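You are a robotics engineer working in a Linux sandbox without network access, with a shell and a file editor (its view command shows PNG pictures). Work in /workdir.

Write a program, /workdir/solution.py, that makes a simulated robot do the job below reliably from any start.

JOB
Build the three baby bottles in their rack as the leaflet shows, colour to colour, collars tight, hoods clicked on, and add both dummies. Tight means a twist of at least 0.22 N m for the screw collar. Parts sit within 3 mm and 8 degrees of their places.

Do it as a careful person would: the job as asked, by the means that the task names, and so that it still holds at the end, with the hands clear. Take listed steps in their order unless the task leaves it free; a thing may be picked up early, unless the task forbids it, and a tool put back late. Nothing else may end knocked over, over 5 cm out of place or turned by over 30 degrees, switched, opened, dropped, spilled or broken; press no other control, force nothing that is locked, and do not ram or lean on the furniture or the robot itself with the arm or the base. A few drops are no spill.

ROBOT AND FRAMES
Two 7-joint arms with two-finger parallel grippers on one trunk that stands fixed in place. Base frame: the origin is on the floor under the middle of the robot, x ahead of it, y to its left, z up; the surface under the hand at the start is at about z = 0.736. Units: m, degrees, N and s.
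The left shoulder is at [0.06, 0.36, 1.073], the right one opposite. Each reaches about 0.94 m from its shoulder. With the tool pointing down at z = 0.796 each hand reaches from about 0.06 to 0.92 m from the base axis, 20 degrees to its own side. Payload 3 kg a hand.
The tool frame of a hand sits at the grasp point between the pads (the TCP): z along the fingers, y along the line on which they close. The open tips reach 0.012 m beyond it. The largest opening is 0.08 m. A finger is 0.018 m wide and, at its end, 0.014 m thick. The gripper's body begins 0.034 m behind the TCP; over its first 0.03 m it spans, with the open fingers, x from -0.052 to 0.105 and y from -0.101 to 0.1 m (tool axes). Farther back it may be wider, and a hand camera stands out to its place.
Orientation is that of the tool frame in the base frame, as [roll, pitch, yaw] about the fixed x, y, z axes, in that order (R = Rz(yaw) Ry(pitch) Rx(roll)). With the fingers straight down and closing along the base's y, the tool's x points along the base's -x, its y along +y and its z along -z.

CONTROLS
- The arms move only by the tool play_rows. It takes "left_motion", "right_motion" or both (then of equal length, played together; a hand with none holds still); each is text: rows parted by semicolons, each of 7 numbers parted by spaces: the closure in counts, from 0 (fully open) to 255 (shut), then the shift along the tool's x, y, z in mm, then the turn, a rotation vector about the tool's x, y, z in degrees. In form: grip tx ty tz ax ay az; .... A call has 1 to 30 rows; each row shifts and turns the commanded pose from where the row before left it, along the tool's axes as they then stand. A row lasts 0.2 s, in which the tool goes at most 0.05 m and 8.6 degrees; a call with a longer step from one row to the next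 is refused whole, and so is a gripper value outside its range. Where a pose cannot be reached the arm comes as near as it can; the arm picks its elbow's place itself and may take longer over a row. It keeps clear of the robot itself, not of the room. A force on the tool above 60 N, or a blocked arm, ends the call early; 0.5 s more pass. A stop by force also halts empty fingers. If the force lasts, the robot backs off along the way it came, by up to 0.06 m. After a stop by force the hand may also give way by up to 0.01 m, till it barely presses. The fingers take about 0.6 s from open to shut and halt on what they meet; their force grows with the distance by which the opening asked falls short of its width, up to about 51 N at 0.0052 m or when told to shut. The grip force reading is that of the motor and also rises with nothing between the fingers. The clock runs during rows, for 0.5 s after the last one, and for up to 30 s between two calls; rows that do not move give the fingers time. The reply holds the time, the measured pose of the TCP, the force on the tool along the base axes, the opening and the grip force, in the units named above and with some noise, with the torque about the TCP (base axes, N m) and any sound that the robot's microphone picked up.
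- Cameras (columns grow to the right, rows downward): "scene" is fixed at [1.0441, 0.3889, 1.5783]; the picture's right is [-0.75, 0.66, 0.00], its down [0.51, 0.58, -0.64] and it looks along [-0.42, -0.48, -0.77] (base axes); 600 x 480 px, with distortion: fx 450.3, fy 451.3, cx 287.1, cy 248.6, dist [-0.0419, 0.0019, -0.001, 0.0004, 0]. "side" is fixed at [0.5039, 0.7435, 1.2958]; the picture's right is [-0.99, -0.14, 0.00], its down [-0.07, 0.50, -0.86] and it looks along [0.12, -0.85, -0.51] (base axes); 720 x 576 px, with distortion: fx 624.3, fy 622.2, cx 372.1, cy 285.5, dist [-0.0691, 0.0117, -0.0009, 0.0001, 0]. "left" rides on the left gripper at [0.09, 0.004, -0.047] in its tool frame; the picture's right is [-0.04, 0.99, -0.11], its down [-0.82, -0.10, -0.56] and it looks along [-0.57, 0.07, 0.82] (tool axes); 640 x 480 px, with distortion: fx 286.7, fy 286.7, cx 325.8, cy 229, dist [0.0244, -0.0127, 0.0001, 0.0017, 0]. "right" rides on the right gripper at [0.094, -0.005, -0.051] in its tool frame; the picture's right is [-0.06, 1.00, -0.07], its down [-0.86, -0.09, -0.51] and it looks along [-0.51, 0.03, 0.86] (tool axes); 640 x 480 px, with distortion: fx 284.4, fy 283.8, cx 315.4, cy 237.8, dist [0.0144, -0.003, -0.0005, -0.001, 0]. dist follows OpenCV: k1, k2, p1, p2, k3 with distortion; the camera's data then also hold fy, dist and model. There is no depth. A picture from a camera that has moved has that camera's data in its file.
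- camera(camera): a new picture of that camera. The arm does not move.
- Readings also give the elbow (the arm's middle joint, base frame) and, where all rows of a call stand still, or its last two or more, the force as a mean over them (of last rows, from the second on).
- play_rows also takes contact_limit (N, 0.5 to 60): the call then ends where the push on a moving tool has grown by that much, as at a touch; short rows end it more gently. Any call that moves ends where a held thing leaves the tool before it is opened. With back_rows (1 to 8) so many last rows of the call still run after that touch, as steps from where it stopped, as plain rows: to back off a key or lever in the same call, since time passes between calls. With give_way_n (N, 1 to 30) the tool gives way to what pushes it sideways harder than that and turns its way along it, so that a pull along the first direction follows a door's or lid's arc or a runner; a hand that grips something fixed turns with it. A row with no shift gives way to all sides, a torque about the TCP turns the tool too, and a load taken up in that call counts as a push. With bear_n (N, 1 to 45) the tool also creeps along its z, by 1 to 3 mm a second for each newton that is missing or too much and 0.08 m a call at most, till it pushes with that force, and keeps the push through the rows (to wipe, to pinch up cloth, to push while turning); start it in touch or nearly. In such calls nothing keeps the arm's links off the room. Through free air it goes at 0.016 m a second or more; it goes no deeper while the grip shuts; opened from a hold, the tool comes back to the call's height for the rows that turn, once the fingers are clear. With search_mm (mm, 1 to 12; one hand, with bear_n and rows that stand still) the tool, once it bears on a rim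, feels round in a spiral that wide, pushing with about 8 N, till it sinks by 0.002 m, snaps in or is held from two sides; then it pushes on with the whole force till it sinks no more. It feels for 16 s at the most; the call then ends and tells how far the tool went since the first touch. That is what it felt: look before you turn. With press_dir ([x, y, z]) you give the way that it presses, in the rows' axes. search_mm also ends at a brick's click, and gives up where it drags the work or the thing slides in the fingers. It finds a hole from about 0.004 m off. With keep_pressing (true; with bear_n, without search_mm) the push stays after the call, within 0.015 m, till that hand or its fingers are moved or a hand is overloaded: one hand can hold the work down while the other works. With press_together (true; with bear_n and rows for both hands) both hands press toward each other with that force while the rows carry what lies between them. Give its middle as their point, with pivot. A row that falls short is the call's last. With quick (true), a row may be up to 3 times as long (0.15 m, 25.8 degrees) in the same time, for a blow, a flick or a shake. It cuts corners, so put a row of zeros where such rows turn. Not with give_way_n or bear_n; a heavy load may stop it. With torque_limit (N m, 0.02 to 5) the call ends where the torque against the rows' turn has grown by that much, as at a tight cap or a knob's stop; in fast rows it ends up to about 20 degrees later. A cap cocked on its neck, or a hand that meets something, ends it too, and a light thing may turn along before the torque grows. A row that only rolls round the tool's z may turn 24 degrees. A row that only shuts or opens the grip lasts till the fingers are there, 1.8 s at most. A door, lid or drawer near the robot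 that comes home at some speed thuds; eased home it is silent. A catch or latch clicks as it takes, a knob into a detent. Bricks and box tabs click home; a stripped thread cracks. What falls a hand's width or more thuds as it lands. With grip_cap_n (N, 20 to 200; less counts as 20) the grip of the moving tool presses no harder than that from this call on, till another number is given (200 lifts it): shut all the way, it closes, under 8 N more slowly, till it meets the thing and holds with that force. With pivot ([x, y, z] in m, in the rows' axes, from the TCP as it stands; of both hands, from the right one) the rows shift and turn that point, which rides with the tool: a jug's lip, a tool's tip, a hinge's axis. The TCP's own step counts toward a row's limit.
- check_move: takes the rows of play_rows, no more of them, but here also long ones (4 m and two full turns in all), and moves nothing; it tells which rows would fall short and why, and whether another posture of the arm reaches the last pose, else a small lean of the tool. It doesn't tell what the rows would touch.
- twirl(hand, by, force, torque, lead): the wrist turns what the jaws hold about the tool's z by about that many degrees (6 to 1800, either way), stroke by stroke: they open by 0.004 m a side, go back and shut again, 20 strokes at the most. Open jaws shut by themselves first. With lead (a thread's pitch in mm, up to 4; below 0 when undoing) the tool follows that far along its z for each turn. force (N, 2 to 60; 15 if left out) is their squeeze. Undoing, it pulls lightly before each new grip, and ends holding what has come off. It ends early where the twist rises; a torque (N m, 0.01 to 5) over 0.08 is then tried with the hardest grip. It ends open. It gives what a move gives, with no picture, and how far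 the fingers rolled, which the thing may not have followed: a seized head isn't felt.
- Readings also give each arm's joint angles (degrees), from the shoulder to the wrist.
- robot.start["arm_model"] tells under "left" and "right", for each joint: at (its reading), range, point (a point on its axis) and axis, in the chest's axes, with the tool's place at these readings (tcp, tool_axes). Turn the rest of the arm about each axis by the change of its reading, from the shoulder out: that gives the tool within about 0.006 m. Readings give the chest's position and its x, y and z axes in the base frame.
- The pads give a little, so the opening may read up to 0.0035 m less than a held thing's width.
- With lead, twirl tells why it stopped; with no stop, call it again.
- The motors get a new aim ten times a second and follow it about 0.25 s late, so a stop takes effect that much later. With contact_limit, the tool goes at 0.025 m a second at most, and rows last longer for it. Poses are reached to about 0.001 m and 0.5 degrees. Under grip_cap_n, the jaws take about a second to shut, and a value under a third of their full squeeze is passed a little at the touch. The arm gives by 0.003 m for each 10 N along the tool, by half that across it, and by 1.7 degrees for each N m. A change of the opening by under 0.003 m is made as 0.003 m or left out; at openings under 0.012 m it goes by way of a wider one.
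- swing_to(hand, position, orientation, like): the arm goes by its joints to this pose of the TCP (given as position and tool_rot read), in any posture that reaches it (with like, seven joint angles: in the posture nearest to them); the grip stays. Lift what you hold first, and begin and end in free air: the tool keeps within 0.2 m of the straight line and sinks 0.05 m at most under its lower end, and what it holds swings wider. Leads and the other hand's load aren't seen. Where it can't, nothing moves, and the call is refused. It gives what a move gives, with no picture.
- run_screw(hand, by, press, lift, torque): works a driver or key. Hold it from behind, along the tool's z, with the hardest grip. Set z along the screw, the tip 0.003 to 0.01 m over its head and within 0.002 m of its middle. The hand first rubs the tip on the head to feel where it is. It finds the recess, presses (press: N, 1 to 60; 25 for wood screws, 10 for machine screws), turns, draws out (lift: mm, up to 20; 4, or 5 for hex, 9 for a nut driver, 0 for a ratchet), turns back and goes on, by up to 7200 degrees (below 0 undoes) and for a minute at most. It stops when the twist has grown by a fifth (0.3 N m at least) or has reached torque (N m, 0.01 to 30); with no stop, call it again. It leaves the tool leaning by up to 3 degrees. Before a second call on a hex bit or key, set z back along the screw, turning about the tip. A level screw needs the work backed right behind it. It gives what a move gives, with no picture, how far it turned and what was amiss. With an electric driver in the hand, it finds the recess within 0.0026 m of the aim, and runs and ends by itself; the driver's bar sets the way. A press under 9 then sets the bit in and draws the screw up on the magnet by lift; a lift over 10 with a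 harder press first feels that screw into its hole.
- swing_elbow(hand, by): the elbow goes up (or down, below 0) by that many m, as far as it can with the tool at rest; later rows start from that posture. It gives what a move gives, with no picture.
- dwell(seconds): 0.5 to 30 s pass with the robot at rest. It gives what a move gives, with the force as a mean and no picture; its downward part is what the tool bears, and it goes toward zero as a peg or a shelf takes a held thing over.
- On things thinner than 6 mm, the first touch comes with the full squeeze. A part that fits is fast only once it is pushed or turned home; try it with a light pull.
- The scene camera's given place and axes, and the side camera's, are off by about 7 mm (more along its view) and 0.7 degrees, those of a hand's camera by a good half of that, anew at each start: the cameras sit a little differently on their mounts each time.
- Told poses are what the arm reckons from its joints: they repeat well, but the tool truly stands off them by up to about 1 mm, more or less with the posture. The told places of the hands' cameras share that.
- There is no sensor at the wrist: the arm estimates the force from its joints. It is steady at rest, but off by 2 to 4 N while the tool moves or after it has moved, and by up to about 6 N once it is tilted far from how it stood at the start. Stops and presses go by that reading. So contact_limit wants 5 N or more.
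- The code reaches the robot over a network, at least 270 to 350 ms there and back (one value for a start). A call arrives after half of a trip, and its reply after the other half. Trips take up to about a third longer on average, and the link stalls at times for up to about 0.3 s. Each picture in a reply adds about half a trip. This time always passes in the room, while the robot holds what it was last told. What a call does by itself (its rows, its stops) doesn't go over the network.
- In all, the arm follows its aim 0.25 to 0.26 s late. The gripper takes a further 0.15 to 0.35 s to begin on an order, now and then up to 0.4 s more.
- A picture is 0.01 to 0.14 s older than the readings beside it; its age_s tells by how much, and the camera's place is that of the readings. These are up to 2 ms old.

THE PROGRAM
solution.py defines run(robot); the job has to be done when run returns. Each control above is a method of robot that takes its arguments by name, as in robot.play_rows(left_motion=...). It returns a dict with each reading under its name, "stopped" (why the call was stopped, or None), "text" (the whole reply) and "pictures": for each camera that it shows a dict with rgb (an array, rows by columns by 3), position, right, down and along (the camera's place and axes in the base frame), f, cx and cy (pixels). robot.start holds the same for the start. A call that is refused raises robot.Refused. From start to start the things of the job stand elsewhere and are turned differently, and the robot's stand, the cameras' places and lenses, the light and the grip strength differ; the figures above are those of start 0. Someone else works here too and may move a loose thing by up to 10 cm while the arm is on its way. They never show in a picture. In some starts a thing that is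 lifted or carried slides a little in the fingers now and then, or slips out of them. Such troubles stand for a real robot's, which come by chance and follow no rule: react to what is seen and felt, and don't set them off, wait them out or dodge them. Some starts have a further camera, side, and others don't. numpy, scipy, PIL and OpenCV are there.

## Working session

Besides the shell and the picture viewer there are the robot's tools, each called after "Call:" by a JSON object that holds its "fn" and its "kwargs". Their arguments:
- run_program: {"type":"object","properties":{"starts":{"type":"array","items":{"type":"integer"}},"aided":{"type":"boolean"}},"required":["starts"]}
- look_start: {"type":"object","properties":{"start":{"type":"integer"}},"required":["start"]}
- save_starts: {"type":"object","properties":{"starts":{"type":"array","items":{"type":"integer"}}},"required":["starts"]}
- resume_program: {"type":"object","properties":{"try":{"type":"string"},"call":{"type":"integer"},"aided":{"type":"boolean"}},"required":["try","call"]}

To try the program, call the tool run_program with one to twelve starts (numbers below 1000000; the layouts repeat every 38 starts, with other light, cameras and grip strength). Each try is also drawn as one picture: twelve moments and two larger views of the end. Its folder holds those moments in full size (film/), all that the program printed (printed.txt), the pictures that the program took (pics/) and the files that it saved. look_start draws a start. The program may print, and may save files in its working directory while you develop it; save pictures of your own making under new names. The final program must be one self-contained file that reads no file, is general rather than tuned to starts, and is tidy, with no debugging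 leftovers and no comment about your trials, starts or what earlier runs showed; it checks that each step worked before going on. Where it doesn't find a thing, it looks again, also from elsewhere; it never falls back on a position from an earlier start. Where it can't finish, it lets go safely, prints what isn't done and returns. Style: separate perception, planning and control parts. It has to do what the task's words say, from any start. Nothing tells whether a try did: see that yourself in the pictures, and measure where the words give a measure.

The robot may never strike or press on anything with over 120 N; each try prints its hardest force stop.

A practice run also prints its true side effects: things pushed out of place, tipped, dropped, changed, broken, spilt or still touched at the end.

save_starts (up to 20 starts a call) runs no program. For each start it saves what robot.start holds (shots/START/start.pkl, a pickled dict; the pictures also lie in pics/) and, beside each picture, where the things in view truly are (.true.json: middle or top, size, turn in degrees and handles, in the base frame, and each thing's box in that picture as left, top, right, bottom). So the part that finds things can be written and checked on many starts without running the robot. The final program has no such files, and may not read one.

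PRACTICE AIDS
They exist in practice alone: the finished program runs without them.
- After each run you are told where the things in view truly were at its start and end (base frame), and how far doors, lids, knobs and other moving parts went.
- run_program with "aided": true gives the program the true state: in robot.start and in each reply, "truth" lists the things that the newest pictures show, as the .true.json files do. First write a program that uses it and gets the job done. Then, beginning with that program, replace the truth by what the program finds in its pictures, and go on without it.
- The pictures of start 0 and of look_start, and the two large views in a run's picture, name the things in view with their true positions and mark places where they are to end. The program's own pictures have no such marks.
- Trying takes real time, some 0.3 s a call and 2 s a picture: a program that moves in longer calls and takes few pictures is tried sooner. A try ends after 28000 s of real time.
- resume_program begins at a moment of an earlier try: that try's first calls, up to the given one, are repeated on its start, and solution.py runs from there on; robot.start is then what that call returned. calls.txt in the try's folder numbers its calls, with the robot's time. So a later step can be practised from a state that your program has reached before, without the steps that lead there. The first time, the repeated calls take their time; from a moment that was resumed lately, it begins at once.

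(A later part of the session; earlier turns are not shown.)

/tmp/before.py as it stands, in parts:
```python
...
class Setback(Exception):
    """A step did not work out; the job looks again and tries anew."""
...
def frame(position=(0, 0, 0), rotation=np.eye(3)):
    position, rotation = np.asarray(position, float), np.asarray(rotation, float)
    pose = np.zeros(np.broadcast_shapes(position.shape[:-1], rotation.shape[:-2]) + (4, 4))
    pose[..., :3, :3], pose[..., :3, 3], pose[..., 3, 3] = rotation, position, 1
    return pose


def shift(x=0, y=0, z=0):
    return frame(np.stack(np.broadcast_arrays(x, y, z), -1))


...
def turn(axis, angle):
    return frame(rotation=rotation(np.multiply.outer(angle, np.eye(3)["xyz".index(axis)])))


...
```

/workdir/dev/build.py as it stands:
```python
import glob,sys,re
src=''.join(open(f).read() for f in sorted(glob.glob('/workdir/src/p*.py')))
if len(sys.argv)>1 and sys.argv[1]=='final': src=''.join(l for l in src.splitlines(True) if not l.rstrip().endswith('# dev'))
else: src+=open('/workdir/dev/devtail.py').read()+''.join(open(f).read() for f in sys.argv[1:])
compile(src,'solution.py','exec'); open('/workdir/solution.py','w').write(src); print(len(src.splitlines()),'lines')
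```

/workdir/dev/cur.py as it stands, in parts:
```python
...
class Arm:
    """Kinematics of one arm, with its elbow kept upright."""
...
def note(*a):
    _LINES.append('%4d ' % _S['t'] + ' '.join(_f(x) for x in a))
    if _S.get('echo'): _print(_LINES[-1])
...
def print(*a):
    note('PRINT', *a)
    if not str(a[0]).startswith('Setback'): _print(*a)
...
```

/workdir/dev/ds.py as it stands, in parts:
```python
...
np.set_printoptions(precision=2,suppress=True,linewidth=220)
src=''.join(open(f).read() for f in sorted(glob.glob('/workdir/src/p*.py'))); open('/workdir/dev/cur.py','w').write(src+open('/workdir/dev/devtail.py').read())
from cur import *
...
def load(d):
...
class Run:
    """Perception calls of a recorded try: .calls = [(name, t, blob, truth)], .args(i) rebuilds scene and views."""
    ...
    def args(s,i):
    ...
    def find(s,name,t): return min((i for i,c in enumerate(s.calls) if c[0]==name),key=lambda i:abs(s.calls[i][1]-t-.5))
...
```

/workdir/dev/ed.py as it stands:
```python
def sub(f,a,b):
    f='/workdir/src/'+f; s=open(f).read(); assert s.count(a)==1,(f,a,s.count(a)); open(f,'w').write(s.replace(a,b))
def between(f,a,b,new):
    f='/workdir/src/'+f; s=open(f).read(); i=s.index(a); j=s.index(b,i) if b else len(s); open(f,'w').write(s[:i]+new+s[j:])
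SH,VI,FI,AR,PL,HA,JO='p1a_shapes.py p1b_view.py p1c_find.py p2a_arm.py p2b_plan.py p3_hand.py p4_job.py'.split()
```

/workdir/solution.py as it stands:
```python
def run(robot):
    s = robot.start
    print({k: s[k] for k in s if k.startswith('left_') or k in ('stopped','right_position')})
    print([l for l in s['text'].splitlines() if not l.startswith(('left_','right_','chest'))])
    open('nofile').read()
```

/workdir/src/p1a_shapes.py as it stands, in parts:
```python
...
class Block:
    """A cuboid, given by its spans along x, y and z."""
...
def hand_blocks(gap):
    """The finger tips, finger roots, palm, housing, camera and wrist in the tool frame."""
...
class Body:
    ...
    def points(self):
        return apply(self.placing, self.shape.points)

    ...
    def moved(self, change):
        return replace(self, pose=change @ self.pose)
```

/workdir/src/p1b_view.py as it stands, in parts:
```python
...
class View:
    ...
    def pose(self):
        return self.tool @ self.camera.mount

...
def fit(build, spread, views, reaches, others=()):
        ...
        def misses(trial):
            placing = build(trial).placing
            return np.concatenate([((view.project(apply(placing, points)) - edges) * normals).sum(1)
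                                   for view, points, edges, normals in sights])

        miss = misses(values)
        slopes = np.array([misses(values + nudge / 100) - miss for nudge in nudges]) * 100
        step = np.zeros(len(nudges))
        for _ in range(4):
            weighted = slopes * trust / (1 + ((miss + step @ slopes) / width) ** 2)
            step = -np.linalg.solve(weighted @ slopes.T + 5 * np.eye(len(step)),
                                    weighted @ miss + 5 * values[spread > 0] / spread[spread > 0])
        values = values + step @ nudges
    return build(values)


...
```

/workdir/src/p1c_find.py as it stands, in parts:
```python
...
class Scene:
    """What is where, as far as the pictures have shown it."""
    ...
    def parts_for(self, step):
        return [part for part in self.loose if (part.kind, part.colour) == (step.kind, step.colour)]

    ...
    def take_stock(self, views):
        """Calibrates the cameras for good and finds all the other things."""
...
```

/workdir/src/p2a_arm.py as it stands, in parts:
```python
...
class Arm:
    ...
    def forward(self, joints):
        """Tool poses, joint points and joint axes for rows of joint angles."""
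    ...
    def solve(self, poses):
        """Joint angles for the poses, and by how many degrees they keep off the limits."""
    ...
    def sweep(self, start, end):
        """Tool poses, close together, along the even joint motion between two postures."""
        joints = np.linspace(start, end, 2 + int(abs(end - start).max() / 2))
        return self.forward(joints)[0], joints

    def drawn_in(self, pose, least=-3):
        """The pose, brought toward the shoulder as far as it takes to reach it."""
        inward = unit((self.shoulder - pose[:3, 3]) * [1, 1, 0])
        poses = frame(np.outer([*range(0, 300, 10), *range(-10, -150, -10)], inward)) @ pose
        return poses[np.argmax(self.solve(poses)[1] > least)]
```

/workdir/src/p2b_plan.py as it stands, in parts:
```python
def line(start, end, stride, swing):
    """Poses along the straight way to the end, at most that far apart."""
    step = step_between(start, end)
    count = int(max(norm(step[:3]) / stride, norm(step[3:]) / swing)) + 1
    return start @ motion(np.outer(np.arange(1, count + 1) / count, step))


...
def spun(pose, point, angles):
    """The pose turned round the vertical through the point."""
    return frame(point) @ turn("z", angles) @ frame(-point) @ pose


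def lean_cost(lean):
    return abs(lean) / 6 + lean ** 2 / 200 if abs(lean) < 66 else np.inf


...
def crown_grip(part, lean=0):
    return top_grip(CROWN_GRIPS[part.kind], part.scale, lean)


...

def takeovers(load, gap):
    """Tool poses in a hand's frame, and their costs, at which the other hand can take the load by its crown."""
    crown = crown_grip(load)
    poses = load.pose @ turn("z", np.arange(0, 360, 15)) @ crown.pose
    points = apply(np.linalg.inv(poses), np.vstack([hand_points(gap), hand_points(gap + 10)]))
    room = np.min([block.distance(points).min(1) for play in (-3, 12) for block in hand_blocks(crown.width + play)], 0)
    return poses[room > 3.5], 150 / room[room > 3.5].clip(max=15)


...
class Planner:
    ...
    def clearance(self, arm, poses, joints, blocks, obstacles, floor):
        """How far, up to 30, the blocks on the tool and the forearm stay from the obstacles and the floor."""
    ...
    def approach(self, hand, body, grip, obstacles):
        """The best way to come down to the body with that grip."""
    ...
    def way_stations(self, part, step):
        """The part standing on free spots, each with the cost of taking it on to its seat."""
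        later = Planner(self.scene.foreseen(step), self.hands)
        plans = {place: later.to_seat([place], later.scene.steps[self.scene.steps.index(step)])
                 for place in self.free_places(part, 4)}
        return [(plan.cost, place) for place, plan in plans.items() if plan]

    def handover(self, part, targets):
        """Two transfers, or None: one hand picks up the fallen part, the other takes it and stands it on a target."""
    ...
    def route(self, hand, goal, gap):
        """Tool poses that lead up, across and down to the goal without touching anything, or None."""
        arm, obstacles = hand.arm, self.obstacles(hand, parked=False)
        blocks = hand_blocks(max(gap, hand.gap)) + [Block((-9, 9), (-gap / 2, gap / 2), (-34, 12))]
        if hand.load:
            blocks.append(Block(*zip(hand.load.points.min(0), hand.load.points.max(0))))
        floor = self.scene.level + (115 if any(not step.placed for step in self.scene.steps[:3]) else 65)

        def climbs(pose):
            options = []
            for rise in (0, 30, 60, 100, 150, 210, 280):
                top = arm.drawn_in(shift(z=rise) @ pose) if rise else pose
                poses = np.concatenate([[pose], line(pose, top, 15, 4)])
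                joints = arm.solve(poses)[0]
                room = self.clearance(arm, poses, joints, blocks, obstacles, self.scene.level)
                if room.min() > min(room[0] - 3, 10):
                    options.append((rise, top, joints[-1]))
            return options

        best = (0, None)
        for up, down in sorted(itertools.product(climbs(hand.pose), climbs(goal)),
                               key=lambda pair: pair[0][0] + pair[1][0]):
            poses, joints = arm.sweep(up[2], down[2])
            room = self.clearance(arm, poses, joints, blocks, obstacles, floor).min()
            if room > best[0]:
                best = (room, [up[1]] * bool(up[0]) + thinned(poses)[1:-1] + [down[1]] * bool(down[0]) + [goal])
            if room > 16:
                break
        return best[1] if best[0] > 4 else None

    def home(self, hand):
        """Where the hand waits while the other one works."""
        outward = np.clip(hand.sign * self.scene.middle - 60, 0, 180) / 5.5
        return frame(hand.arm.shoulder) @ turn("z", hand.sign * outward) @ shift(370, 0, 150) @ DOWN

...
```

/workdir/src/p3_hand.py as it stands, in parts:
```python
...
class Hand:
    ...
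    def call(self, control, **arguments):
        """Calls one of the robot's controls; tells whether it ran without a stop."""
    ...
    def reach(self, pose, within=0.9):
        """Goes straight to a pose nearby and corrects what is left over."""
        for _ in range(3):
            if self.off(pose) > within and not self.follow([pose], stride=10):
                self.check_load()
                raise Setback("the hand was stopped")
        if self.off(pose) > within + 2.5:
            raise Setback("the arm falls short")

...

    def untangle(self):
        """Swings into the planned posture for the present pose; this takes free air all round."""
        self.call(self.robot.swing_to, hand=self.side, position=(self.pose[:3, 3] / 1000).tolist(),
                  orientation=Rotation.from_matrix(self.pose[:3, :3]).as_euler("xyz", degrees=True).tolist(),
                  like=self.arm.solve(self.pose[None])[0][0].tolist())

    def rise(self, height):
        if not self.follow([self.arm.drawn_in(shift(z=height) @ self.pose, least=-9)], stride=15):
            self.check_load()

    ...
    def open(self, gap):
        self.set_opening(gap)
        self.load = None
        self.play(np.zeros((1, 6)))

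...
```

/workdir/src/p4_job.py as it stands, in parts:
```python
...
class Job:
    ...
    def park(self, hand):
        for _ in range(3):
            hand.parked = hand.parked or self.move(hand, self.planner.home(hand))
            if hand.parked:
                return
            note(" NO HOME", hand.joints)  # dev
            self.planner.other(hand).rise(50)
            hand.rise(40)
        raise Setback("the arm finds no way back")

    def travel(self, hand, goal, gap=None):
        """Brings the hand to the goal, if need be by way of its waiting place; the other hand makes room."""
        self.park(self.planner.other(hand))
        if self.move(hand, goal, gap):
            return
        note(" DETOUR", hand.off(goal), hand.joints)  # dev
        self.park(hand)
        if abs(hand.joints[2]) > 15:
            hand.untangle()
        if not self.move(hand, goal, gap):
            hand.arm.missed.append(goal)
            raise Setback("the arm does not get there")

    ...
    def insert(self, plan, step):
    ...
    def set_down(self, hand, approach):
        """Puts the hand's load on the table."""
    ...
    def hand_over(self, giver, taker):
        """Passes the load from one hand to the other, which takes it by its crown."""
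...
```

Call:
{"fn": "resume_program", "kwargs": {"try": "040_start153", "call": 79}}

```text
start 153: the program crashed; ended at 201 s after 0 calls; force stops 0; side effects: baby blue is still touched; picture: runs/044_start153/film.png
truly, at the start (base frame, m): bottle rack middle [0.543, 0.139, 0.767], turned -89.0 degrees; baby bottle middle [0.57, 0.574, 0.802], turned -175.0 degrees; air vent middle [0.513, -0.043, 0.78], turned -136.0 degrees; bottle teat middle [0.591, 0.448, 0.768], turned 180.0 degrees; baby bottle middle [0.52, 0.387, 0.802], turned -171.0 degrees; air vent middle [0.512, -0.243, 0.78], turned 34.0 degrees; bottle teat middle [0.367, 0.388, 0.768], turned -162.0 degrees; baby bottle middle [0.671, 0.513, 0.802], turned -7.0 degrees; air vent middle [0.772, -0.308, 0.78], turned -13.0 degrees; bottle teat middle [0.571, 0.319, 0.768], turned -142.0 degrees; baby dummy middle [0.421, -0.29, 0.771], turned 90.0 degrees; baby dummy middle [0.544, -0.16, 0.771], turned -102.0 degrees; screw collar middle [0.407, 0.13, 0.762], turned 133.0 degrees; bottle hood middle [0.554, -0.385, 0.769], turned 169.0 degrees; screw collar middle [0.46, -0.167, 0.762], turned -110.0 degrees; bottle hood middle [0.434, 0.253, 0.769], turned -48.0 degrees
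truly, at the end (base frame, m): bottle rack middle [0.543, 0.139, 0.767], turned -89.0 degrees; baby bottle middle [0.679, 0.574, 0.983], turned 98.0 degrees; air vent middle [0.513, -0.043, 0.78], turned -136.0 degrees; bottle teat middle [0.591, 0.448, 0.768], turned 180.0 degrees; baby bottle middle [0.52, 0.387, 0.802], turned -171.0 degrees; air vent middle [0.512, -0.243, 0.78], turned 34.0 degrees; bottle teat middle [0.367, 0.388, 0.768], turned -162.0 degrees; baby bottle middle [0.68, 0.501, 0.802], turned -8.0 degrees; air vent middle [0.772, -0.308, 0.78], turned -13.0 degrees; bottle teat middle [0.571, 0.319, 0.768], turned -142.0 degrees; baby dummy middle [0.421, -0.29, 0.771], turned 90.0 degrees; baby dummy middle [0.544, -0.16, 0.771], turned -102.0 degrees; screw collar middle [0.407, 0.13, 0.762], turned 133.0 degrees; bottle hood middle [0.554, -0.385, 0.769], turned 169.0 degrees; screw collar middle [0.46, -0.167, 0.762], turned -110.0 degrees; bottle hood middle [0.434, 0.253, 0.769], turned -48.0 degrees
{'stopped': None, 'left_position': [0.6367, 0.5677, 0.9878], 'left_tool_rot': [166.9, -27.3, 17.6], 'left_force': [0.1, 1.3, -0.2], 'left_mean force': [0.88, 1.64, 0.58], 'left_ft_torque': [-0.08, -0.12, -0.05], 'left_finger_gap': 0.0472, 'left_grasp_force': 18.7, 'left_joint angles': [53.5, 46.0, -84.3, 123.0, 86.5, 56.5, 118.9], 'left_elbow': [0.265, 0.222, 1.2871], 'right_position': [0.4303, -0.3591, 1.2232]}
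['time_s: 200.6', "left joints allow a turn about the tool's z of: [330.0, 0.0]"]
Traceback (most recent call last):
  File "solution.py", line 5, in run
    open('nofile').read()
    ~~~~^^^^^^^^^^
FileNotFoundError: [Errno 2] No such file or directory: 'nofile'
```

Call:
{"fn": "resume_program", "kwargs": {"try": "040_start153", "call": 100}}

```text
start 153: the program crashed; ended at 233 s after 0 calls; force stops 0; side effects: baby blue is still touched; picture: runs/045_start153/film.png
truly, at the start (base frame, m): bottle rack middle [0.543, 0.139, 0.767], turned -89.0 degrees; baby bottle middle [0.57, 0.574, 0.802], turned -175.0 degrees; air vent middle [0.513, -0.043, 0.78], turned -136.0 degrees; bottle teat middle [0.591, 0.448, 0.768], turned 180.0 degrees; baby bottle middle [0.52, 0.387, 0.802], turned -171.0 degrees; air vent middle [0.512, -0.243, 0.78], turned 34.0 degrees; bottle teat middle [0.367, 0.388, 0.768], turned -162.0 degrees; baby bottle middle [0.671, 0.513, 0.802], turned -7.0 degrees; air vent middle [0.772, -0.308, 0.78], turned -13.0 degrees; bottle teat middle [0.571, 0.319, 0.768], turned -142.0 degrees; baby dummy middle [0.421, -0.29, 0.771], turned 90.0 degrees; baby dummy middle [0.544, -0.16, 0.771], turned -102.0 degrees; screw collar middle [0.407, 0.13, 0.762], turned 133.0 degrees; bottle hood middle [0.554, -0.385, 0.769], turned 169.0 degrees; screw collar middle [0.46, -0.167, 0.762], turned -110.0 degrees; bottle hood middle [0.434, 0.253, 0.769], turned -48.0 degrees
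truly, at the end (base frame, m): bottle rack middle [0.543, 0.139, 0.767], turned -89.0 degrees; baby bottle middle [0.679, 0.573, 0.995], turned 100.0 degrees; air vent middle [0.513, -0.043, 0.78], turned -136.0 degrees; bottle teat middle [0.591, 0.448, 0.768], turned 180.0 degrees; baby bottle middle [0.52, 0.387, 0.802], turned -171.0 degrees; air vent middle [0.512, -0.243, 0.78], turned 34.0 degrees; bottle teat middle [0.367, 0.388, 0.768], turned -162.0 degrees; baby bottle middle [0.68, 0.501, 0.802], turned -8.0 degrees; air vent middle [0.772, -0.308, 0.78], turned -13.0 degrees; bottle teat middle [0.571, 0.319, 0.768], turned -142.0 degrees; baby dummy middle [0.421, -0.29, 0.771], turned 90.0 degrees; baby dummy middle [0.544, -0.16, 0.771], turned -102.0 degrees; screw collar middle [0.407, 0.13, 0.762], turned 133.0 degrees; bottle hood middle [0.554, -0.385, 0.769], turned 169.0 degrees; screw collar middle [0.46, -0.167, 0.762], turned -110.0 degrees; bottle hood middle [0.434, 0.253, 0.769], turned -48.0 degrees
{'stopped': None, 'left_position': [0.6369, 0.5667, 0.9995], 'left_tool_rot': [166.9, -27.9, 17.2], 'left_force': [0.3, -1.2, -1.7], 'left_ft_torque': [0.01, 0.01, 0.16], 'left_finger_gap': 0.0472, 'left_grasp_force': 18.8, 'left_joint angles': [55.0, 50.3, -88.0, 123.0, 88.9, 61.1, 118.9], 'left_elbow': [0.268, 0.207, 1.273], 'right_position': [0.4295, -0.3602, 1.3728]}
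['time_s: 233.0', 'left hand out of reach, approached as far as the arm can: row 1 (row 1: joint 7 at its end (1 is at the shoulder); short by 0.01 m and 0.0 degrees)', "left joints allow a turn about the tool's z of: [330.0, 0.0]"]
Traceback (most recent call last):
  File "solution.py", line 5, in run
    open('nofile').read()
    ~~~~^^^^^^^^^^
FileNotFoundError: [Errno 2] No such file or directory: 'nofile'
```

```bash
cd /workdir/dev; cat > /tmp/w3.py <<'E'
import sys; sys.path.insert(0,'/workdir/dev')
from ed import *
sub(PL,'''        arm, obstacles = hand.arm, self.obstacles(hand, parked=False)
        blocks = hand_blocks(max(gap, hand.gap)) + [Block((-9, 9), (-gap / 2, gap / 2), (-34, 12))]
        if hand.load:
            blocks.append(Block(*zip(hand.load.points.min(0), hand.load.points.max(0))))
''','''        arm, blocks, obstacles = hand.arm, laden_blocks(hand, gap), self.obstacles(hand, parked=False)
''')
sub(PL,'''def takeovers(load, gap):''','''def laden_blocks(hand, gap):
    """The room that the hand takes up on its way, with whatever is between its fingers."""
    blocks = hand_blocks(max(gap, hand.gap)) + [Block((-9, 9), (-gap / 2, gap / 2), (-34, 12))]
    if hand.load:
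        blocks.append(Block(*zip(hand.load.points.min(0), hand.load.points.max(0))))
    return blocks


def takeovers(load, gap):''')
sub(PL,'''    def home(self, hand):''','''    def ways_out(self, hand):
        """Poses, the waiting place first, to which the arm can swing freely by its joints, however it is twisted."""
        arm, blocks, obstacles = hand.arm, laden_blocks(hand, hand.gap), self.obstacles(hand, parked=False)
        goals = np.array([self.home(hand)] + [arm.drawn_in(shift(z=rise) @ hand.pose) for rise in (150, 80, 30)])
        for goal, posture, spare in zip(goals, *arm.solve(goals)):
            room = self.clearance(arm, *arm.sweep(hand.joints, posture), blocks, obstacles, self.scene.level)
            if spare > -6 and room.min() > min(room[0] - 3, 20):
                yield goal

    def home(self, hand):''')
between(HA,'''    def untangle(self):''','''    def rise(self, height):''','''    def swing_to(self, pose):
        """Goes by the joints into the planned posture for the pose; tells whether the robot could."""
        try:
            return self.call(self.robot.swing_to, hand=self.side, position=(pose[:3, 3] / 1000).tolist(),
                             orientation=Rotation.from_matrix(pose[:3, :3]).as_euler("xyz", degrees=True).tolist(),
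                             like=self.arm.solve(pose[None])[0][0].tolist())
        except Setback:
            return False

''')
sub(JO,'''            hand.untangle()
''','''            hand.swing_to(hand.pose)
''')
sub(JO,'''        for _ in range(3):
            hand.parked = hand.parked''','''        for _ in range(4):
            hand.parked = hand.parked''')
sub(JO,'''            hand.rise(40)
        raise Setback("the arm finds no way back")''','''            if not any(map(hand.swing_to, self.planner.ways_out(hand))):
                hand.rise(40)
            note(" way out", hand.pose[:3, 3], hand.joints)  # dev
        raise Setback("the arm finds no way back")''')
E
python3 /tmp/w3.py; sed -n '/def swing_to/,/def set_opening/p' ../src/p3_hand.py; cat ed.py; cat ev.sh; grep -n "take_stock\|found\|shift" ../runs/041_start153/notes.txt | head -30 | cut -c1-100
```

```text
    def swing_to(self, pose):
        """Goes by the joints into the planned posture for the pose; tells whether the robot could."""
        try:
            return self.call(self.robot.swing_to, hand=self.side, position=(pose[:3, 3] / 1000).tolist(),
                             orientation=Rotation.from_matrix(pose[:3, :3]).as_euler("xyz", degrees=True).tolist(),
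                             like=self.arm.solve(pose[None])[0][0].tolist())
        except Setback:
            return False

    def rise(self, height):
        if not self.follow([self.arm.drawn_in(shift(z=height) @ self.pose, least=-9)], stride=15):
            self.check_load()

    def set_opening(self, gap):
def sub(f,a,b):
    f='/workdir/src/'+f; s=open(f).read(); assert s.count(a)==1,(f,a,s.count(a)); open(f,'w').write(s.replace(a,b))
def between(f,a,b,new):
    f='/workdir/src/'+f; s=open(f).read(); i=s.index(a); j=s.index(b,i) if b else len(s); open(f,'w').write(s[:i]+new+s[j:])
SH,VI,FI,AR,PL,HA,JO='p1a_shapes.py p1b_view.py p1c_find.py p2a_arm.py p2b_plan.py p3_hand.py p4_job.py'.split()
#!/bin/bash
# ev.sh RUN [t0 t1]: events of a try, or all notes in a time span
if [ -n "$2" ]; then awk -v a=$2 -v b=$3 '$1>=a && $1<=b' /workdir/runs/$1/notes.txt | grep -v -E "ELBOW|out of reach.*row 1$" | cut -c1-150
else echo "== $1"; grep -E "PRINT|HANDOVER|RELAY|DRAG|DROP|DETOUR|NO HOME|REGRIP|stopped|REFUSED| found " /workdir/runs/$1/notes.txt | awk '!(/ found / && (t=="" || $1==t) && / 0.00 /) {print} / found / && t=="" {t=$1}' | sed -E 's/PRINT Setback with (the )?/! /; s/ at the / /; s/ ring//; s/stopped in row/stop/; s/; the commanded.*//' | cut -c1-120; fi
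16:  99 found blue bottle [569.5 574.2 802.7] 0.00 0.71 stands true[0.5 -0.2 -0.7] t0
17:  99 found dummy [543.4 -159.4 771.2] 0.00 0.70 stands true[0.6 -0.6 -0.2] t0
18:  99 found blue collar [406.9 129.8 762.4] 0.00 0.69 stands true[0.1 0.2 -0.4] t0
19:  99 found yellow hood [777.0 -209.5 768.2] 0.00 0.66 stands 
20:  99 found dummy [420.3 -289.2 771.3] 0.00 0.64 stands true[0.7 -0.8 -0.3] t0
21:  99 found blue hood [553.9 -385.1 768.2] 0.00 0.64 stands true[0.1 0.1 0.8] t0
22:  99 found yellow bottle [670.1 513.0 802.8] 0.00 0.64 stands true[0.9 0.0 -0.8] t0
23:  99 found green hood [434.3 253.0 769.2] 0.00 0.63 stands true[-0.3 0.0 -0.2] t0
24:  99 found green collar [460.0 -166.8 762.4] 0.00 0.63 stands true[0.0 -0.2 -0.4] t0
25:  99 found teat [570.3 319.3 767.7] 0.00 0.63 stands true[0.7 -0.3 0.3] t0
26:  99 found green bottle [519.4 386.8 803.2] 0.00 0.61 stands true[0.6 0.2 -1.2] t0
27:  99 found vent [511.8 -242.1 780.3] 0.00 0.58 stands true[0.2 -0.9 -0.3] t0
28:  99 found vent [513.1 -42.1 780.4] 0.00 0.57 stands true[-0.1 -0.9 -0.4] t0
29:  99 found teat [367.0 388.0 768.3] 0.00 0.53 stands true[0.0 0.0 -0.3] t0
30:  99 found vent [771.6 -307.7 779.7] 0.00 0.53 stands true[0.4 -0.3 0.3] t0
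31:  99 found yellow collar [377.7 -181.3 762.4] 0.00 0.52 stands 
32:  99 found teat [590.0 447.9 768.2] 0.00 0.49 stands true[1.0 0.1 -0.2] t0
33:  99 shift 60.6
```

```bash
cd /workdir/dev; export OMP_NUM_THREADS=1 OPENBLAS_NUM_THREADS=1; grep -n "ways_out\|swing_to\|laden_blocks\|untangle" ../src/*.py | cut -c1-140; python3 mkres.py 041_start153 take_stock 99 3; cat > x_res2.py <<'E'

_work0 = Job.work
_care = Job.carefully
def _first(self, label, action, step):
    Job.carefully = _care
    def go():
        hand, taker = self.hands
        part = self.scene.parts_for(step)[0]; self.scene.loose.remove(part)
        c = np.array([680, 578, 834.]); az = np.degrees(np.arctan2(*(-np.cross(hand.pose[:3, 1], [0, 0, 1]))[1::-1]))
        b = replace(part, pose=turn('z', az) @ turn('y', 90))
        if (c - hand.pose[:3, 3]) @ b.pose[:3, 2] < 0: b = replace(part, pose=turn('z', az + 180) @ turn('y', 90))
        b = b.moved(frame(c - b.centre))
        hand.load, hand.width, hand.closure, self.origin = b.moved(np.linalg.inv(hand.pose)), 50 * part.scale, 255, b.moved(shift(z=-60))
        plans = self.planner.handover(self.origin, self.planner.way_stations(self.origin, step))
        self.hand_over(hand, taker)
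        obst = self.planner.obstacles(taker)
        self.set_down(taker, min((self.planner.approach(taker, t, crown_grip(part), obst) for _, t in self.planner.way_stations(self.origin, step)), key=lambda a: a.cost))
    _care(self, label, go)
Job.carefully = _first
E
python3 build.py x_res.py x_res2.py
```

```text
../src/p2b_plan.py:77:def laden_blocks(hand, gap):
../src/p2b_plan.py:356:        arm, blocks, obstacles = hand.arm, laden_blocks(hand, gap), self.obstacles(hand, parked=False)
../src/p2b_plan.py:381:    def ways_out(self, hand):
../src/p2b_plan.py:383:        arm, blocks, obstacles = hand.arm, laden_blocks(hand, hand.gap), self.obstacles(hand, parked=False)
../src/p3_hand.py:88:    def swing_to(self, pose):
../src/p3_hand.py:91:            return self.call(self.robot.swing_to, hand=self.side, position=(pose[:3, 3] / 1000).tolist(),
../src/p4_job.py:38:            if not any(map(hand.swing_to, self.planner.ways_out(hand))):
../src/p4_job.py:51:            hand.swing_to(hand.pose)
2215 lines
2234 lines
```

Call:
{"fn": "resume_program", "kwargs": {"try": "040_start153", "call": 75, "aided": true}}

```text
start 153: the program ran to its end; ended at 585 s after 175 calls; force stops 0; side effects: none; picture: runs/046_start153/film.png
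truly, at the start (base frame, m): bottle rack middle [0.543, 0.139, 0.767], turned -89.0 degrees; baby bottle middle [0.57, 0.574, 0.802], turned -175.0 degrees; air vent middle [0.513, -0.043, 0.78], turned -136.0 degrees; bottle teat middle [0.591, 0.448, 0.768], turned 180.0 degrees; baby bottle middle [0.52, 0.387, 0.802], turned -171.0 degrees; air vent middle [0.512, -0.243, 0.78], turned 34.0 degrees; bottle teat middle [0.367, 0.388, 0.768], turned -162.0 degrees; baby bottle middle [0.671, 0.513, 0.802], turned -7.0 degrees; air vent middle [0.772, -0.308, 0.78], turned -13.0 degrees; bottle teat middle [0.571, 0.319, 0.768], turned -142.0 degrees; baby dummy middle [0.421, -0.29, 0.771], turned 90.0 degrees; baby dummy middle [0.544, -0.16, 0.771], turned -102.0 degrees; screw collar middle [0.407, 0.13, 0.762], turned 133.0 degrees; bottle hood middle [0.554, -0.385, 0.769], turned 169.0 degrees; screw collar middle [0.46, -0.167, 0.762], turned -110.0 degrees; bottle hood middle [0.434, 0.253, 0.769], turned -48.0 degrees
truly, at the end (base frame, m): bottle rack middle [0.543, 0.139, 0.767], turned -89.0 degrees; baby bottle middle [0.562, 0.228, 0.809], turned -35.0 degrees; air vent middle [0.513, -0.043, 0.78], turned -136.0 degrees; bottle teat middle [0.591, 0.448, 0.768], turned 180.0 degrees; baby bottle middle [0.563, 0.139, 0.809], turned 169.0 degrees; air vent middle [0.512, -0.243, 0.78], turned 34.0 degrees; bottle teat middle [0.367, 0.388, 0.768], turned -162.0 degrees; baby bottle middle [0.565, 0.05, 0.809], turned -47.0 degrees; air vent middle [0.772, -0.308, 0.78], turned -13.0 degrees; bottle teat middle [0.571, 0.319, 0.768], turned -142.0 degrees; baby dummy middle [0.421, -0.29, 0.771], turned 90.0 degrees; baby dummy middle [0.544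, -0.16, 0.771], turned -102.0 degrees; screw collar middle [0.407, 0.13, 0.762], turned 133.0 degrees; bottle hood middle [0.554, -0.385, 0.769], turned 169.0 degrees; screw collar middle [0.46, -0.167, 0.762], turned -110.0 degrees; bottle hood middle [0.434, 0.253, 0.769], turned -48.0 degrees
Not done: the vent at the blue ring; the vent at the green ring; the vent at the yellow ring; the teat at the blue ring; the teat at the green ring; the teat at the yellow ring; the collar at the blue ring; the collar at the green ring; the collar at the yellow ring; the hood at the blue ring; the hood at the green ring; the hood at the yellow ring; dummy 1; dummy 2.
setbacks 3 twists
```

```bash
cd /workdir/dev; head -60 ../runs/046_start153/notes.txt | cut -c1-170; ./ev.sh 046_start153
```

```text
   0  held blue bottle [-0.8 -0.5 1.4] [-0.3 0.8] 0.57 true[-0.5 0.8 -1.6] t90
   0  meet [420.0 70.0 1080.4] [-0.4 -0.9 -0.1] [0.2 0.5 -0.8] [12.0 -0.6 0.0 137.8 77.0 95.0 41.6] [47.6 -25.0 0.0 143.3 18.3 29.7 -25.6]
 197    >> None left hand out of reach, approached as far as the arm can: row 1
 197  ELBOW [13.6 33.5 -32.8 119.8 90.2 26.3 99.5] [8.7 32.0 -27.4 119.7 88.3 23.7 99.5]
 201    >> None left hand out of reach, approached as far as the arm can: row 5 (row 5: joint 7 at its end (1 is at the shoulder); short by 0.008 m and 4.0 degrees)
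 205    >> None left hand out of reach, approached as far as the arm can: row 1
 205  ELBOW [53.5 45.8 -84.2 123.1 86.7 56.4 118.8] [53.5 45.8 -84.2 123.1 86.7 56.4 118.8]
 205  DETOUR 583.3 [53.5 45.8 -84.2 123.1 86.7 56.4 118.8]
 206    >> None left hand out of reach, approached as far as the arm can: row 1
 206  ELBOW [53.5 45.8 -84.2 123.1 86.7 56.4 118.8] [53.5 45.8 -84.2 123.1 86.7 56.4 118.8]
 207    >> None left hand out of reach, approached as far as the arm can: row 1 (row 1: joint 7 at its end (1 is at the shoulder); short by 0.021 m and 7.0 degrees)
 211    >> None left hand out of reach, approached as far as the arm can: row 1
 211  ELBOW [53.5 45.8 -84.2 123.1 86.7 56.4 118.8] [53.5 45.8 -84.2 123.1 86.7 56.4 118.8]
 211  NO HOME [53.5 45.8 -84.2 123.1 86.7 56.4 118.8]
 214    >> None left hand out of reach, approached as far as the arm can: row 1 (row 1: joint 7 at its end (1 is at the shoulder); short by 0.009 m and 0.0 degrees)
 217  way out [635.8 567.5 992.0] [54.4 50.0 -86.9 123.2 89.1 60.4 119.0]
 218    >> None left hand out of reach, approached as far as the arm can: row 1
 218  ELBOW [54.4 50.0 -86.9 123.2 89.1 60.4 119.0] [54.2 48.8 -86.3 123.1 88.3 59.3 119.0]
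 219    >> None left hand out of reach, approached as far as the arm can: row 1 (row 1: joint 7 at its end (1 is at the shoulder); short by 0.021 m and 7.0 degrees)
 223    >> None left hand out of reach, approached as far as the arm can: row 1
 223  ELBOW [54.2 48.8 -86.3 123.1 88.3 59.4 119.0] [54.2 48.8 -86.3 123.1 88.3 59.4 119.0]
 223  NO HOME [54.2 48.8 -86.3 123.1 88.3 59.4 119.0]
 226    >> None left hand out of reach, approached as far as the arm can: row 1 (row 1: joint 7 at its end (1 is at the shoulder); short by 0.009 m and 0.0 degrees)
 228  way out [637.3 566.9 996.1] [54.6 48.7 -86.7 123.0 88.0 59.3 118.7]
 229    >> None left hand out of reach, approached as far as the arm can: row 1
 229  ELBOW [54.6 48.7 -86.7 123.0 88.0 59.3 118.7] [54.6 47.6 -86.3 123.1 87.3 58.4 118.8]
 231    >> None left hand out of reach, approached as far as the arm can: row 1 (row 1: joint 7 at its end (1 is at the shoulder); short by 0.021 m and 7.0 degrees)
 234    >> None left hand out of reach, approached as far as the arm can: row 1
 234  ELBOW [54.6 47.6 -86.3 123.0 87.3 58.4 118.8] [54.6 47.6 -86.3 123.0 87.3 58.4 118.8]
 234  NO HOME [54.6 47.6 -86.3 123.0 87.3 58.4 118.8]
 241  way out [429.9 378.5 1222.6] [-2.6 -33.8 -0.2 128.9 -0.1 85.0 0.2]
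 249  met [9.0 -0.6 3.1 137.7 76.7 95.0 41.8] [58.7 -33.8 -12.0 142.7 4.1 37.9 -15.5]
 249  offered [-0.4 -3.0 -3.6] [-1.7 -3.8 -3.1] 0.45 true[0.5 1.2 0.6] t38
 259  taken 0.85 32.4 34.6 [-0.6 -3.1 2.4] [-0.7 0.2 -1.4] 46.4
 271    >> stopped in row 9 (right hand): the held thing left the tool; the commanded pose is now the measured  heard: thud
 274 PRINT Setback with the bottle at the blue ring: the part slipped out of the fingers.
 287    >> None right hand out of reach, approached as far as the arm can: row 1
 287  ELBOW [89.1 28.8 -49.9 122.2 17.6 24.6 30.8] [74.5 22.8 -35.8 122.6 -1.4 23.6 43.9]
 289    >> None right hand out of reach, approached as far as the arm can: row 1
 289  ELBOW [74.5 22.8 -35.8 122.6 -1.4 23.6 43.9] [55.8 19.5 -17.6 122.1 -17.4 24.8 55.0]
 293  rack [0.3 0.1 0.2 0.1] 0.55 
 293  track dummy [0.0 -0.0 -0.0] 0.00 0.64
 293  track yellow hood [0.2 -0.8 -0.2] 0.00 0.62
 293  track green collar [0.5 0.2 0.4] 0.00 0.62
 293  track vent [0.1 -0.1 0.2] 0.00 0.53
 293  track vent [0.6 -0.8 -0.4] 0.00 0.34
 293  track yellow collar [0.5 0.1 0.4] 0.00 0.47
 293 found blue bottle [725.0 -89.8 773.2] 91.4 0.47 lies true[0.0 1.8 0.8] t90
 293 DRAG blue bottle right [725.4 -80.7 809.5] [-12.9 -48.3 0.0] 0.00
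 303  track blue bottle [0.7 0.1 -0.3] 91.2 0.58
 311  touch [1.0 0.5 1.0] [1.1 -1.4 3.2]
 316  dragged [-1.0 1.2 -0.2] [1.1 1.7 5.9]
 332  track dummy [0.4 0.1 0.1] 0.00 0.56
 332  track vent [0.3 0.2 0.1] 0.00 0.51
 332  track dummy [0.3 0.1 0.1] 0.00 0.62
 332  track yellow hood [-0.1 0.7 0.7] 0.00 0.67
 332  track vent [0.6 -0.1 0.1] 0.00 0.48
 332  track vent [-0.4 0.8 0.7] 0.00 0.49
 332  track blue bottle [-1.3 0.7 -0.0] 90.4 0.02
 332 found blue bottle [710.8 -136.7 773.5] 90.5 0.57 lies true[0.2 0.7 -0.5] t90
== 046_start153
 205  DETOUR 583.3 [53.5 45.8 -84.2 123.1 86.7 56.4 118.8]
 211  NO HOME [53.5 45.8 -84.2 123.1 86.7 56.4 118.8]
 223  NO HOME [54.2 48.8 -86.3 123.1 88.3 59.4 119.0]
 234  NO HOME [54.6 47.6 -86.3 123.0 87.3 58.4 118.8]
 271    >> stop 9 (right hand): the held thing left the tool
 274 ! bottle blue: the part slipped out of the fingers.
 293 found blue bottle [725.0 -89.8 773.2] 91.4 0.47 lies true[0.0 1.8 0.8] t90
 293 DRAG blue bottle right [725.4 -80.7 809.5] [-12.9 -48.3 0.0] 0.00
 332 found blue bottle [710.8 -136.7 773.5] 90.5 0.57 lies true[0.2 0.7 -0.5] t90
 332 RELAY bottle right 121.0 -60 [400.0 -84.1 801.7]
 357 ! bottle blue: something is in the fingers' way.
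 373 DRAG blue bottle right [711.2 -129.2 808.9] [0.0 -50.0 0.0] 0.00
 411 found blue bottle [710.6 -187.9 773.2] 90.1 0.54 lies true[0.4 0.9 -0.2] t90
 411 RELAY bottle right 84.3 -60 [400.0 -4.1 801.7]
 530 ! bottle yellow: the part is not where it was.
 550 found yellow bottle [679.9 500.9 803.0] 0.00 0.68 stands true[0.1 0.1 -1.0] t0
 584 PRINT Not done: the vent blue; the vent at the green ring; the vent at the yellow ring; the teat at the blue ring; 
```

```bash
cd /workdir/dev; export OMP_NUM_THREADS=1 OPENBLAS_NUM_THREADS=1; python3 build.py; cat ds.py | head -40; cat > k20.py <<'E'
from ds import *
R=Run('041_start153'); i=R.find('take_stock',99); a,k=R.args(i); Scene.take_stock(*a,**k); sc=a[0]
st=pickle.load(open('/workdir/runs/041_start153/rec.pkl','rb'))[0]
class H: pass
hs=[]
for s in ('left','right'):
    h=H(); h.side=s; h.sign=1 if s=='left' else -1; h.arm=Arm(st,s); h.load=None; h.gap=47; h.tried=[]; h.parked=False; hs.append(h)
P=Planner(sc,hs); L,Rr=hs
Rr.pose=P.home(Rr); Rr.joints=Rr.arm.solve(Rr.pose[None])[0][0]
L.joints=np.array([53.5,45.8,-84.2,123.1,86.7,56.4,118.8]); L.pose=L.arm.forward(L.joints[None])[0][0]
pickle.dump((sc,st),open('/tmp/sc153.pkl','wb'))
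np.set_printoptions(precision=0,suppress=True,linewidth=200)
arm=L.arm; ob=P.obstacles(L,parked=False); bl=laden_blocks(L,47)
goals=np.array([P.home(L)]+[arm.drawn_in(shift(z=r)@L.pose) for r in (150,80,30)])
for g,p,s in zip(goals,*arm.solve(goals)):
    print(g[:3,3],p,s); print(P.clearance(arm,*arm.sweep(L.joints,p),bl,ob,sc.level)[::2])
print(sc.walls[::20,:2].T); print(sc.leaflet[0].centre)
E
python3 k20.py
```

```text
2198 lines
import sys,pickle,glob,time
import numpy as np
np.set_printoptions(precision=2,suppress=True,linewidth=220)
src=''.join(open(f).read() for f in sorted(glob.glob('/workdir/src/p*.py'))); open('/workdir/dev/cur.py','w').write(src+open('/workdir/dev/devtail.py').read())
from cur import *
import cur
del print
def load(d):
    st,L,Q=pickle.load(open(d+'/log.pkl','rb'))
    cams={s:Camera(st['pictures'][s],Arm(st,s).tool) for s in('left','right')}; V=[]; T={}
    for side,tag,pic,tr in [(s,'start',st['pictures'][s],st['truth']) for s in cams]+L:
        v=View(cams[side],pic,80); v.tag=tag; v.side=side; v.pic=pic; V.append(v)
        for t in tr: T[(t['name'],tuple(np.round(np.array(t['centre'])*1000)))]=t
    out=[]
    for t in T.values():
        t=dict(t,kind=t['name'].split()[1],c=1000*np.array(t['centre']))
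        if all(norm(t['c']-o['c'])>5 for o in out): out.append(t)
    return st,cams,V,out
DIRS=sorted(glob.glob('/workdir/runs/01[56]_start*'))
def draw(v,bodies,z=1,col=(255,0,0),crop=None):
    im=cv2.resize(np.uint8(v.pic['rgb'] if hasattr(v,'pic') else v.image),None,fx=z,fy=z,interpolation=cv2.INTER_CUBIC)
    for b in bodies:
        X=apply(b.placing,b.shape.outline(b.local(v.eye))[0]); X=X[v.shows(X,[o for o in bodies if o is not b])]
        for p in v.project(X): cv2.circle(im,tuple(((p+.5)*z*16-8).astype(int)),8,col,-1,cv2.LINE_AA,4)
    if crop is not None:
        c=(v.project(crop[0][None])[0]+.5)*z; im=cv2.getRectSubPix(im,(crop[1],crop[2]),(float(c[0]),float(c[1])))
    return im
def sheet(ims,cols,out='/workdir/pics/m.png'):
    ims=list(ims)
    while len(ims)%cols: ims.append(ims[0]*0)
    cv2.imwrite(out,np.vstack([np.hstack(ims[i:i+cols]) for i in range(0,len(ims),cols)])[...,::-1])
def loadcal(d):
    st,cams,V,T=load(d); p,k,C=pickle.load(open(d+'/cal.pkl','rb'))
    for s,c in cams.items(): c.mount,c.gains,c.chromas=C[s]; c.chromas[:TABLE]=CHROMAS[:TABLE]
    for v in V: v.develop()
    return 500*(st['left_position'][1]+st['right_position'][1]),cams,V,T,Body('rack',p,k)

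class Run:
    """Perception calls of a recorded try: .calls = [(name, t, blob, truth)], .args(i) rebuilds scene and views."""
    def __init__(s,d):
[ 430.  379. 1223.] [ -3. -34.   0. 129.  -0.  85.   0.] 39.10691587540529
[30. 30. 30. 30. 30. 30. 30. 30. 30. 30. 30. 30. 30. 30. 30. 30. 30. 30. 30. 30. 30. 30. 30. 30. 30. 30. 30. 30. 30. 30. 30.]
[ 637.  567. 1138.] [ -22.   -3.    0.  120.   25.   39. -204.] -10.227548129234322
[30. 30. 30. 30. 30. 30. 30. 30. 30. 30. 30. 30. 30. 30. 30. 30. 30. 30. 30. 30. 30. 30. 30. 30. 30. 30. 29. 29. 29. 29. 30. 30. 30. 30. 30. 30. 30. 30. 30. 30. 30. 30. 30. 30. 30. 30. 30. 30. 30.
 30. 30. 30. 30. 30. 30. 30. 30. 30. 30. 30. 30. 30. 30. 30. 30. 30. 30. 30. 30. 30. 30. 30. 30. 30. 30. 30. 30. 30. 30. 30. 30. 30.]
[ 637.  567. 1068.] [ -21.    2.    0.  125.   31.   30. -211.] -16.557292314748622
[30. 30. 30. 30. 30. 30. 30. 30. 30. 30. 30. 30. 30. 30. 30. 30. 30. 30. 30. 30. 28. 25. 23. 21. 19. 17. 15. 14. 13. 12. 11. 11. 11. 11. 11. 12. 12. 12. 13. 14. 15. 16. 18. 20. 23. 26. 29. 30. 30.
 30. 30. 30. 30. 30. 30. 30. 30. 30. 30. 30. 30. 30. 30. 30. 30. 30. 30. 30. 30. 30. 30. 30. 30. 30. 30. 30. 30. 30. 30. 30. 30. 30. 30.]
[ 637.  567. 1018.] [ -20.    6.    0.  127.   37.   24. -217.] -22.857812461561736
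[30. 30. 30. 30. 30. 30. 30. 30. 30. 30. 30. 30. 30. 30. 30. 30. 30. 30. 29. 26. 23. 19. 17. 14. 11.  9.  7.  6.  2. -1. -4. -6. -8. -9. -5. -4. -4. -4. -5. -3. -1. -1. -1.  1.  2.  4.  6.  8. 10.
 12. 15. 17. 20. 22. 24. 27. 29. 30. 30. 30. 30. 30. 30. 30. 30. 30. 30. 30. 30. 30. 30. 30. 30. 30. 30. 30. 30. 30. 30. 30. 30. 30. 30. 30. 30.]
[[1025. 1024. 1024. 1023. 1022. 1022. 1021. 1021. 1020. 1020. 1019. 1018. 1018. 1017. 1016. 1016. 1015. 1014. 1014. 1013. 1012. 1011. 1011. 1010. 1009. 1009. 1008. 1007. 1007. 1006. 1005. 1004.
  1004. 1002. 1002. 1000.  998.  990.  970.  941.  912.  882.  853.  824.  795.  765.  734.  703.  673.  642.  612.  581.  550.  521.  493.  465.  438.  410.  382.  354.  330. 1006. 1019. 1025.
  1025. 1025. 1025. 1025. 1025.]
 [-275. -247. -218. -190. -162. -133. -105.  -77.  -48.  -19.   11.   41.   71.  101.  131.  161.  191.  221.  251.  281.  311.  341.  371.  401.  431.  461.  491.  521.  551.  581.  611.  639.
   666.  693.  720.  747.  766.  776.  781.  781.  781.  781.  781.  781.  781.  781.  780.  779.  779.  778.  778.  777.  776.  776.  775.  774.  773.  773.  772.  771.  768. -484. -464. -440.
  -413. -385. -358. -330. -303.]]
[741.  75. 750.]
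```

```bash
cd /workdir/dev; export OMP_NUM_THREADS=1 OPENBLAS_NUM_THREADS=1; cat > /tmp/w4.py <<'E'
import sys; sys.path.insert(0,'/workdir/dev')
from ed import *
sub(PL,'''                top = arm.drawn_in(shift(z=rise) @ pose) if rise else pose
                poses = np.concatenate([[pose], line(pose, top, 15, 4)])
                joints = arm.solve(poses)[0]
                room = self.clearance(arm, poses, joints, blocks, obstacles, self.scene.level)
                if room.min() > min(room[0] - 3, 10):
                    options.append((rise, top, joints[-1]))
''','''                poses, joints = ascent(arm, pose, rise)
                room = self.clearance(arm, poses, joints, blocks, obstacles, self.scene.level)
                if room.min() > min(room[0] - 3, 10):
                    options.append((rise, poses[-1], joints[-1]))
''')
sub(PL,'''def lean_cost(lean):''','''def ascent(arm, pose, rise):
    """Tool poses and joint angles on the way up; the tool turns on the way if that keeps the joints in range."""
    for angle in (0, 20, -20, 40, -40, 60, -60, 0):
        top = arm.drawn_in(shift(z=rise) @ spun(pose, pose[:3, 3], angle)) if rise else pose
        poses = np.concatenate([[pose], line(pose, top, 15, 4)])
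        joints, spare = arm.solve(poses)
        if spare.min() > min(spare[0] - 3, -10):
            break
    return poses, joints


def lean_cost(lean):''')
sub(PL,'''        goals = np.array([self.home(hand)] + [arm.drawn_in(shift(z=rise) @ hand.pose) for rise in (150, 80, 30)])
''','''        goals = np.array([self.home(hand)] + [arm.drawn_in(shift(z=rise) @ spun(hand.pose, hand.pose[:3, 3], angle))
                                              for rise in (150, 50) for angle in (0, 60, -60)])
''')
sub(PL,'''room.min() > min(room[0] - 3, 20):''','''room.min() > min(room[0] - 3, 16):''')
E
python3 /tmp/w4.py; cat > k21.py <<'E'
from ds import *
sc,st=pickle.load(open('/tmp/sc153.pkl','rb'))
class H: pass
hs=[]
for s in ('left','right'):
    h=H(); h.side=s; h.sign=1 if s=='left' else -1; h.arm=Arm(st,s); h.load=None; h.gap=47; h.tried=[]; h.parked=False; hs.append(h)
P=Planner(sc,hs); L,Rr=hs; arm=L.arm
Rr.pose=P.home(Rr); Rr.joints=Rr.arm.solve(Rr.pose[None])[0][0]
np.set_printoptions(precision=0,suppress=True,linewidth=200)
L.joints=np.array([8.2, 31.9, -26.8, 119.7, 88.1, 23.4, 99.6]); L.pose=arm.forward(L.joints[None])[0][0]
part=sc.parts_for(sc.steps[0])[0]; sc.loose.remove(part)
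b=replace(part,pose=turn('z',8)@turn('y',90)); b=b.moved(frame(np.array([680,578,834])-b.centre)); L.load=b.moved(np.linalg.inv(L.pose))
for r in (0,30,60,100,150,210,280):
    t=time.time(); p,j=ascent(arm,L.pose,r); print(r,p[-1][:3,3],j[-1],arm.solve(p)[1].min().round(),round(time.time()-t,2))
rt=np.array(P.route(L,P.home(L),47)); print(np.c_[rt[:,:3,3],arm.solve(rt)[0]][:5])
L.joints=np.array([53.5,45.8,-84.2,123.1,86.7,56.4,118.8]); L.pose=arm.forward(L.joints[None])[0][0]
print(P.clearance(arm,*arm.sweep(L.joints,arm.solve(P.home(L)[None])[0][0]),laden_blocks(L,47),P.obstacles(L,parked=False),sc.level)[::2])
for g in P.ways_out(L): print(g[:3,3],arm.solve(g[None])[0])
E
python3 k21.py
```

```text
0 [637. 572. 838.] [-16.  29.   0. 120.  77.  12. 102.] -2.0 0.01
30 [618. 566. 868.] [-16.  22.   0. 126.  74.  13. 106.] -2.0 0.02
60 [571. 548. 898.] [-16.  12.   0. 136.  74.  12. 106.] -2.0 0.02
100 [618. 566. 938.] [-22.  13.   0. 127.  52.  30. 107.] -3.0 0.04
150 [637. 572. 988.] [-26.  14.   0. 116.  40.  49.  99.] -2.0 0.08
210 [ 637.  572. 1048.] [-27.  10.   0. 113.  37.  54. 105.] -5.0 0.07
280 [ 534.  534. 1118.] [-29. -13.   0. 130.  34.  61. 107.] -7.0 0.08
[[ 637.  572. 1048.  -27.   10.    0.  113.   37.   54.  105.]
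 [ 633.  560. 1058.  -26.    8.    0.  114.   35.   56.  101.]
 [ 630.  548. 1067.  -25.    6.    0.  115.   34.   57.   97.]
 [ 625.  537. 1076.  -24.    5.    0.  115.   33.   58.   93.]
 [ 620.  525. 1085.  -23.    3.    0.  116.   31.   59.   89.]]
[30. 30. 30. 30. 27. 21. 25. 30. 30. 30. 30. 30. 30. 30. 30. 30. 30. 30. 30. 30. 30. 30. 30. 30. 30. 30. 30. 30. 30. 30. 30.]
[ 430.  379. 1223.] [[ -3. -34.   0. 129.  -0.  85.   0.]]
```

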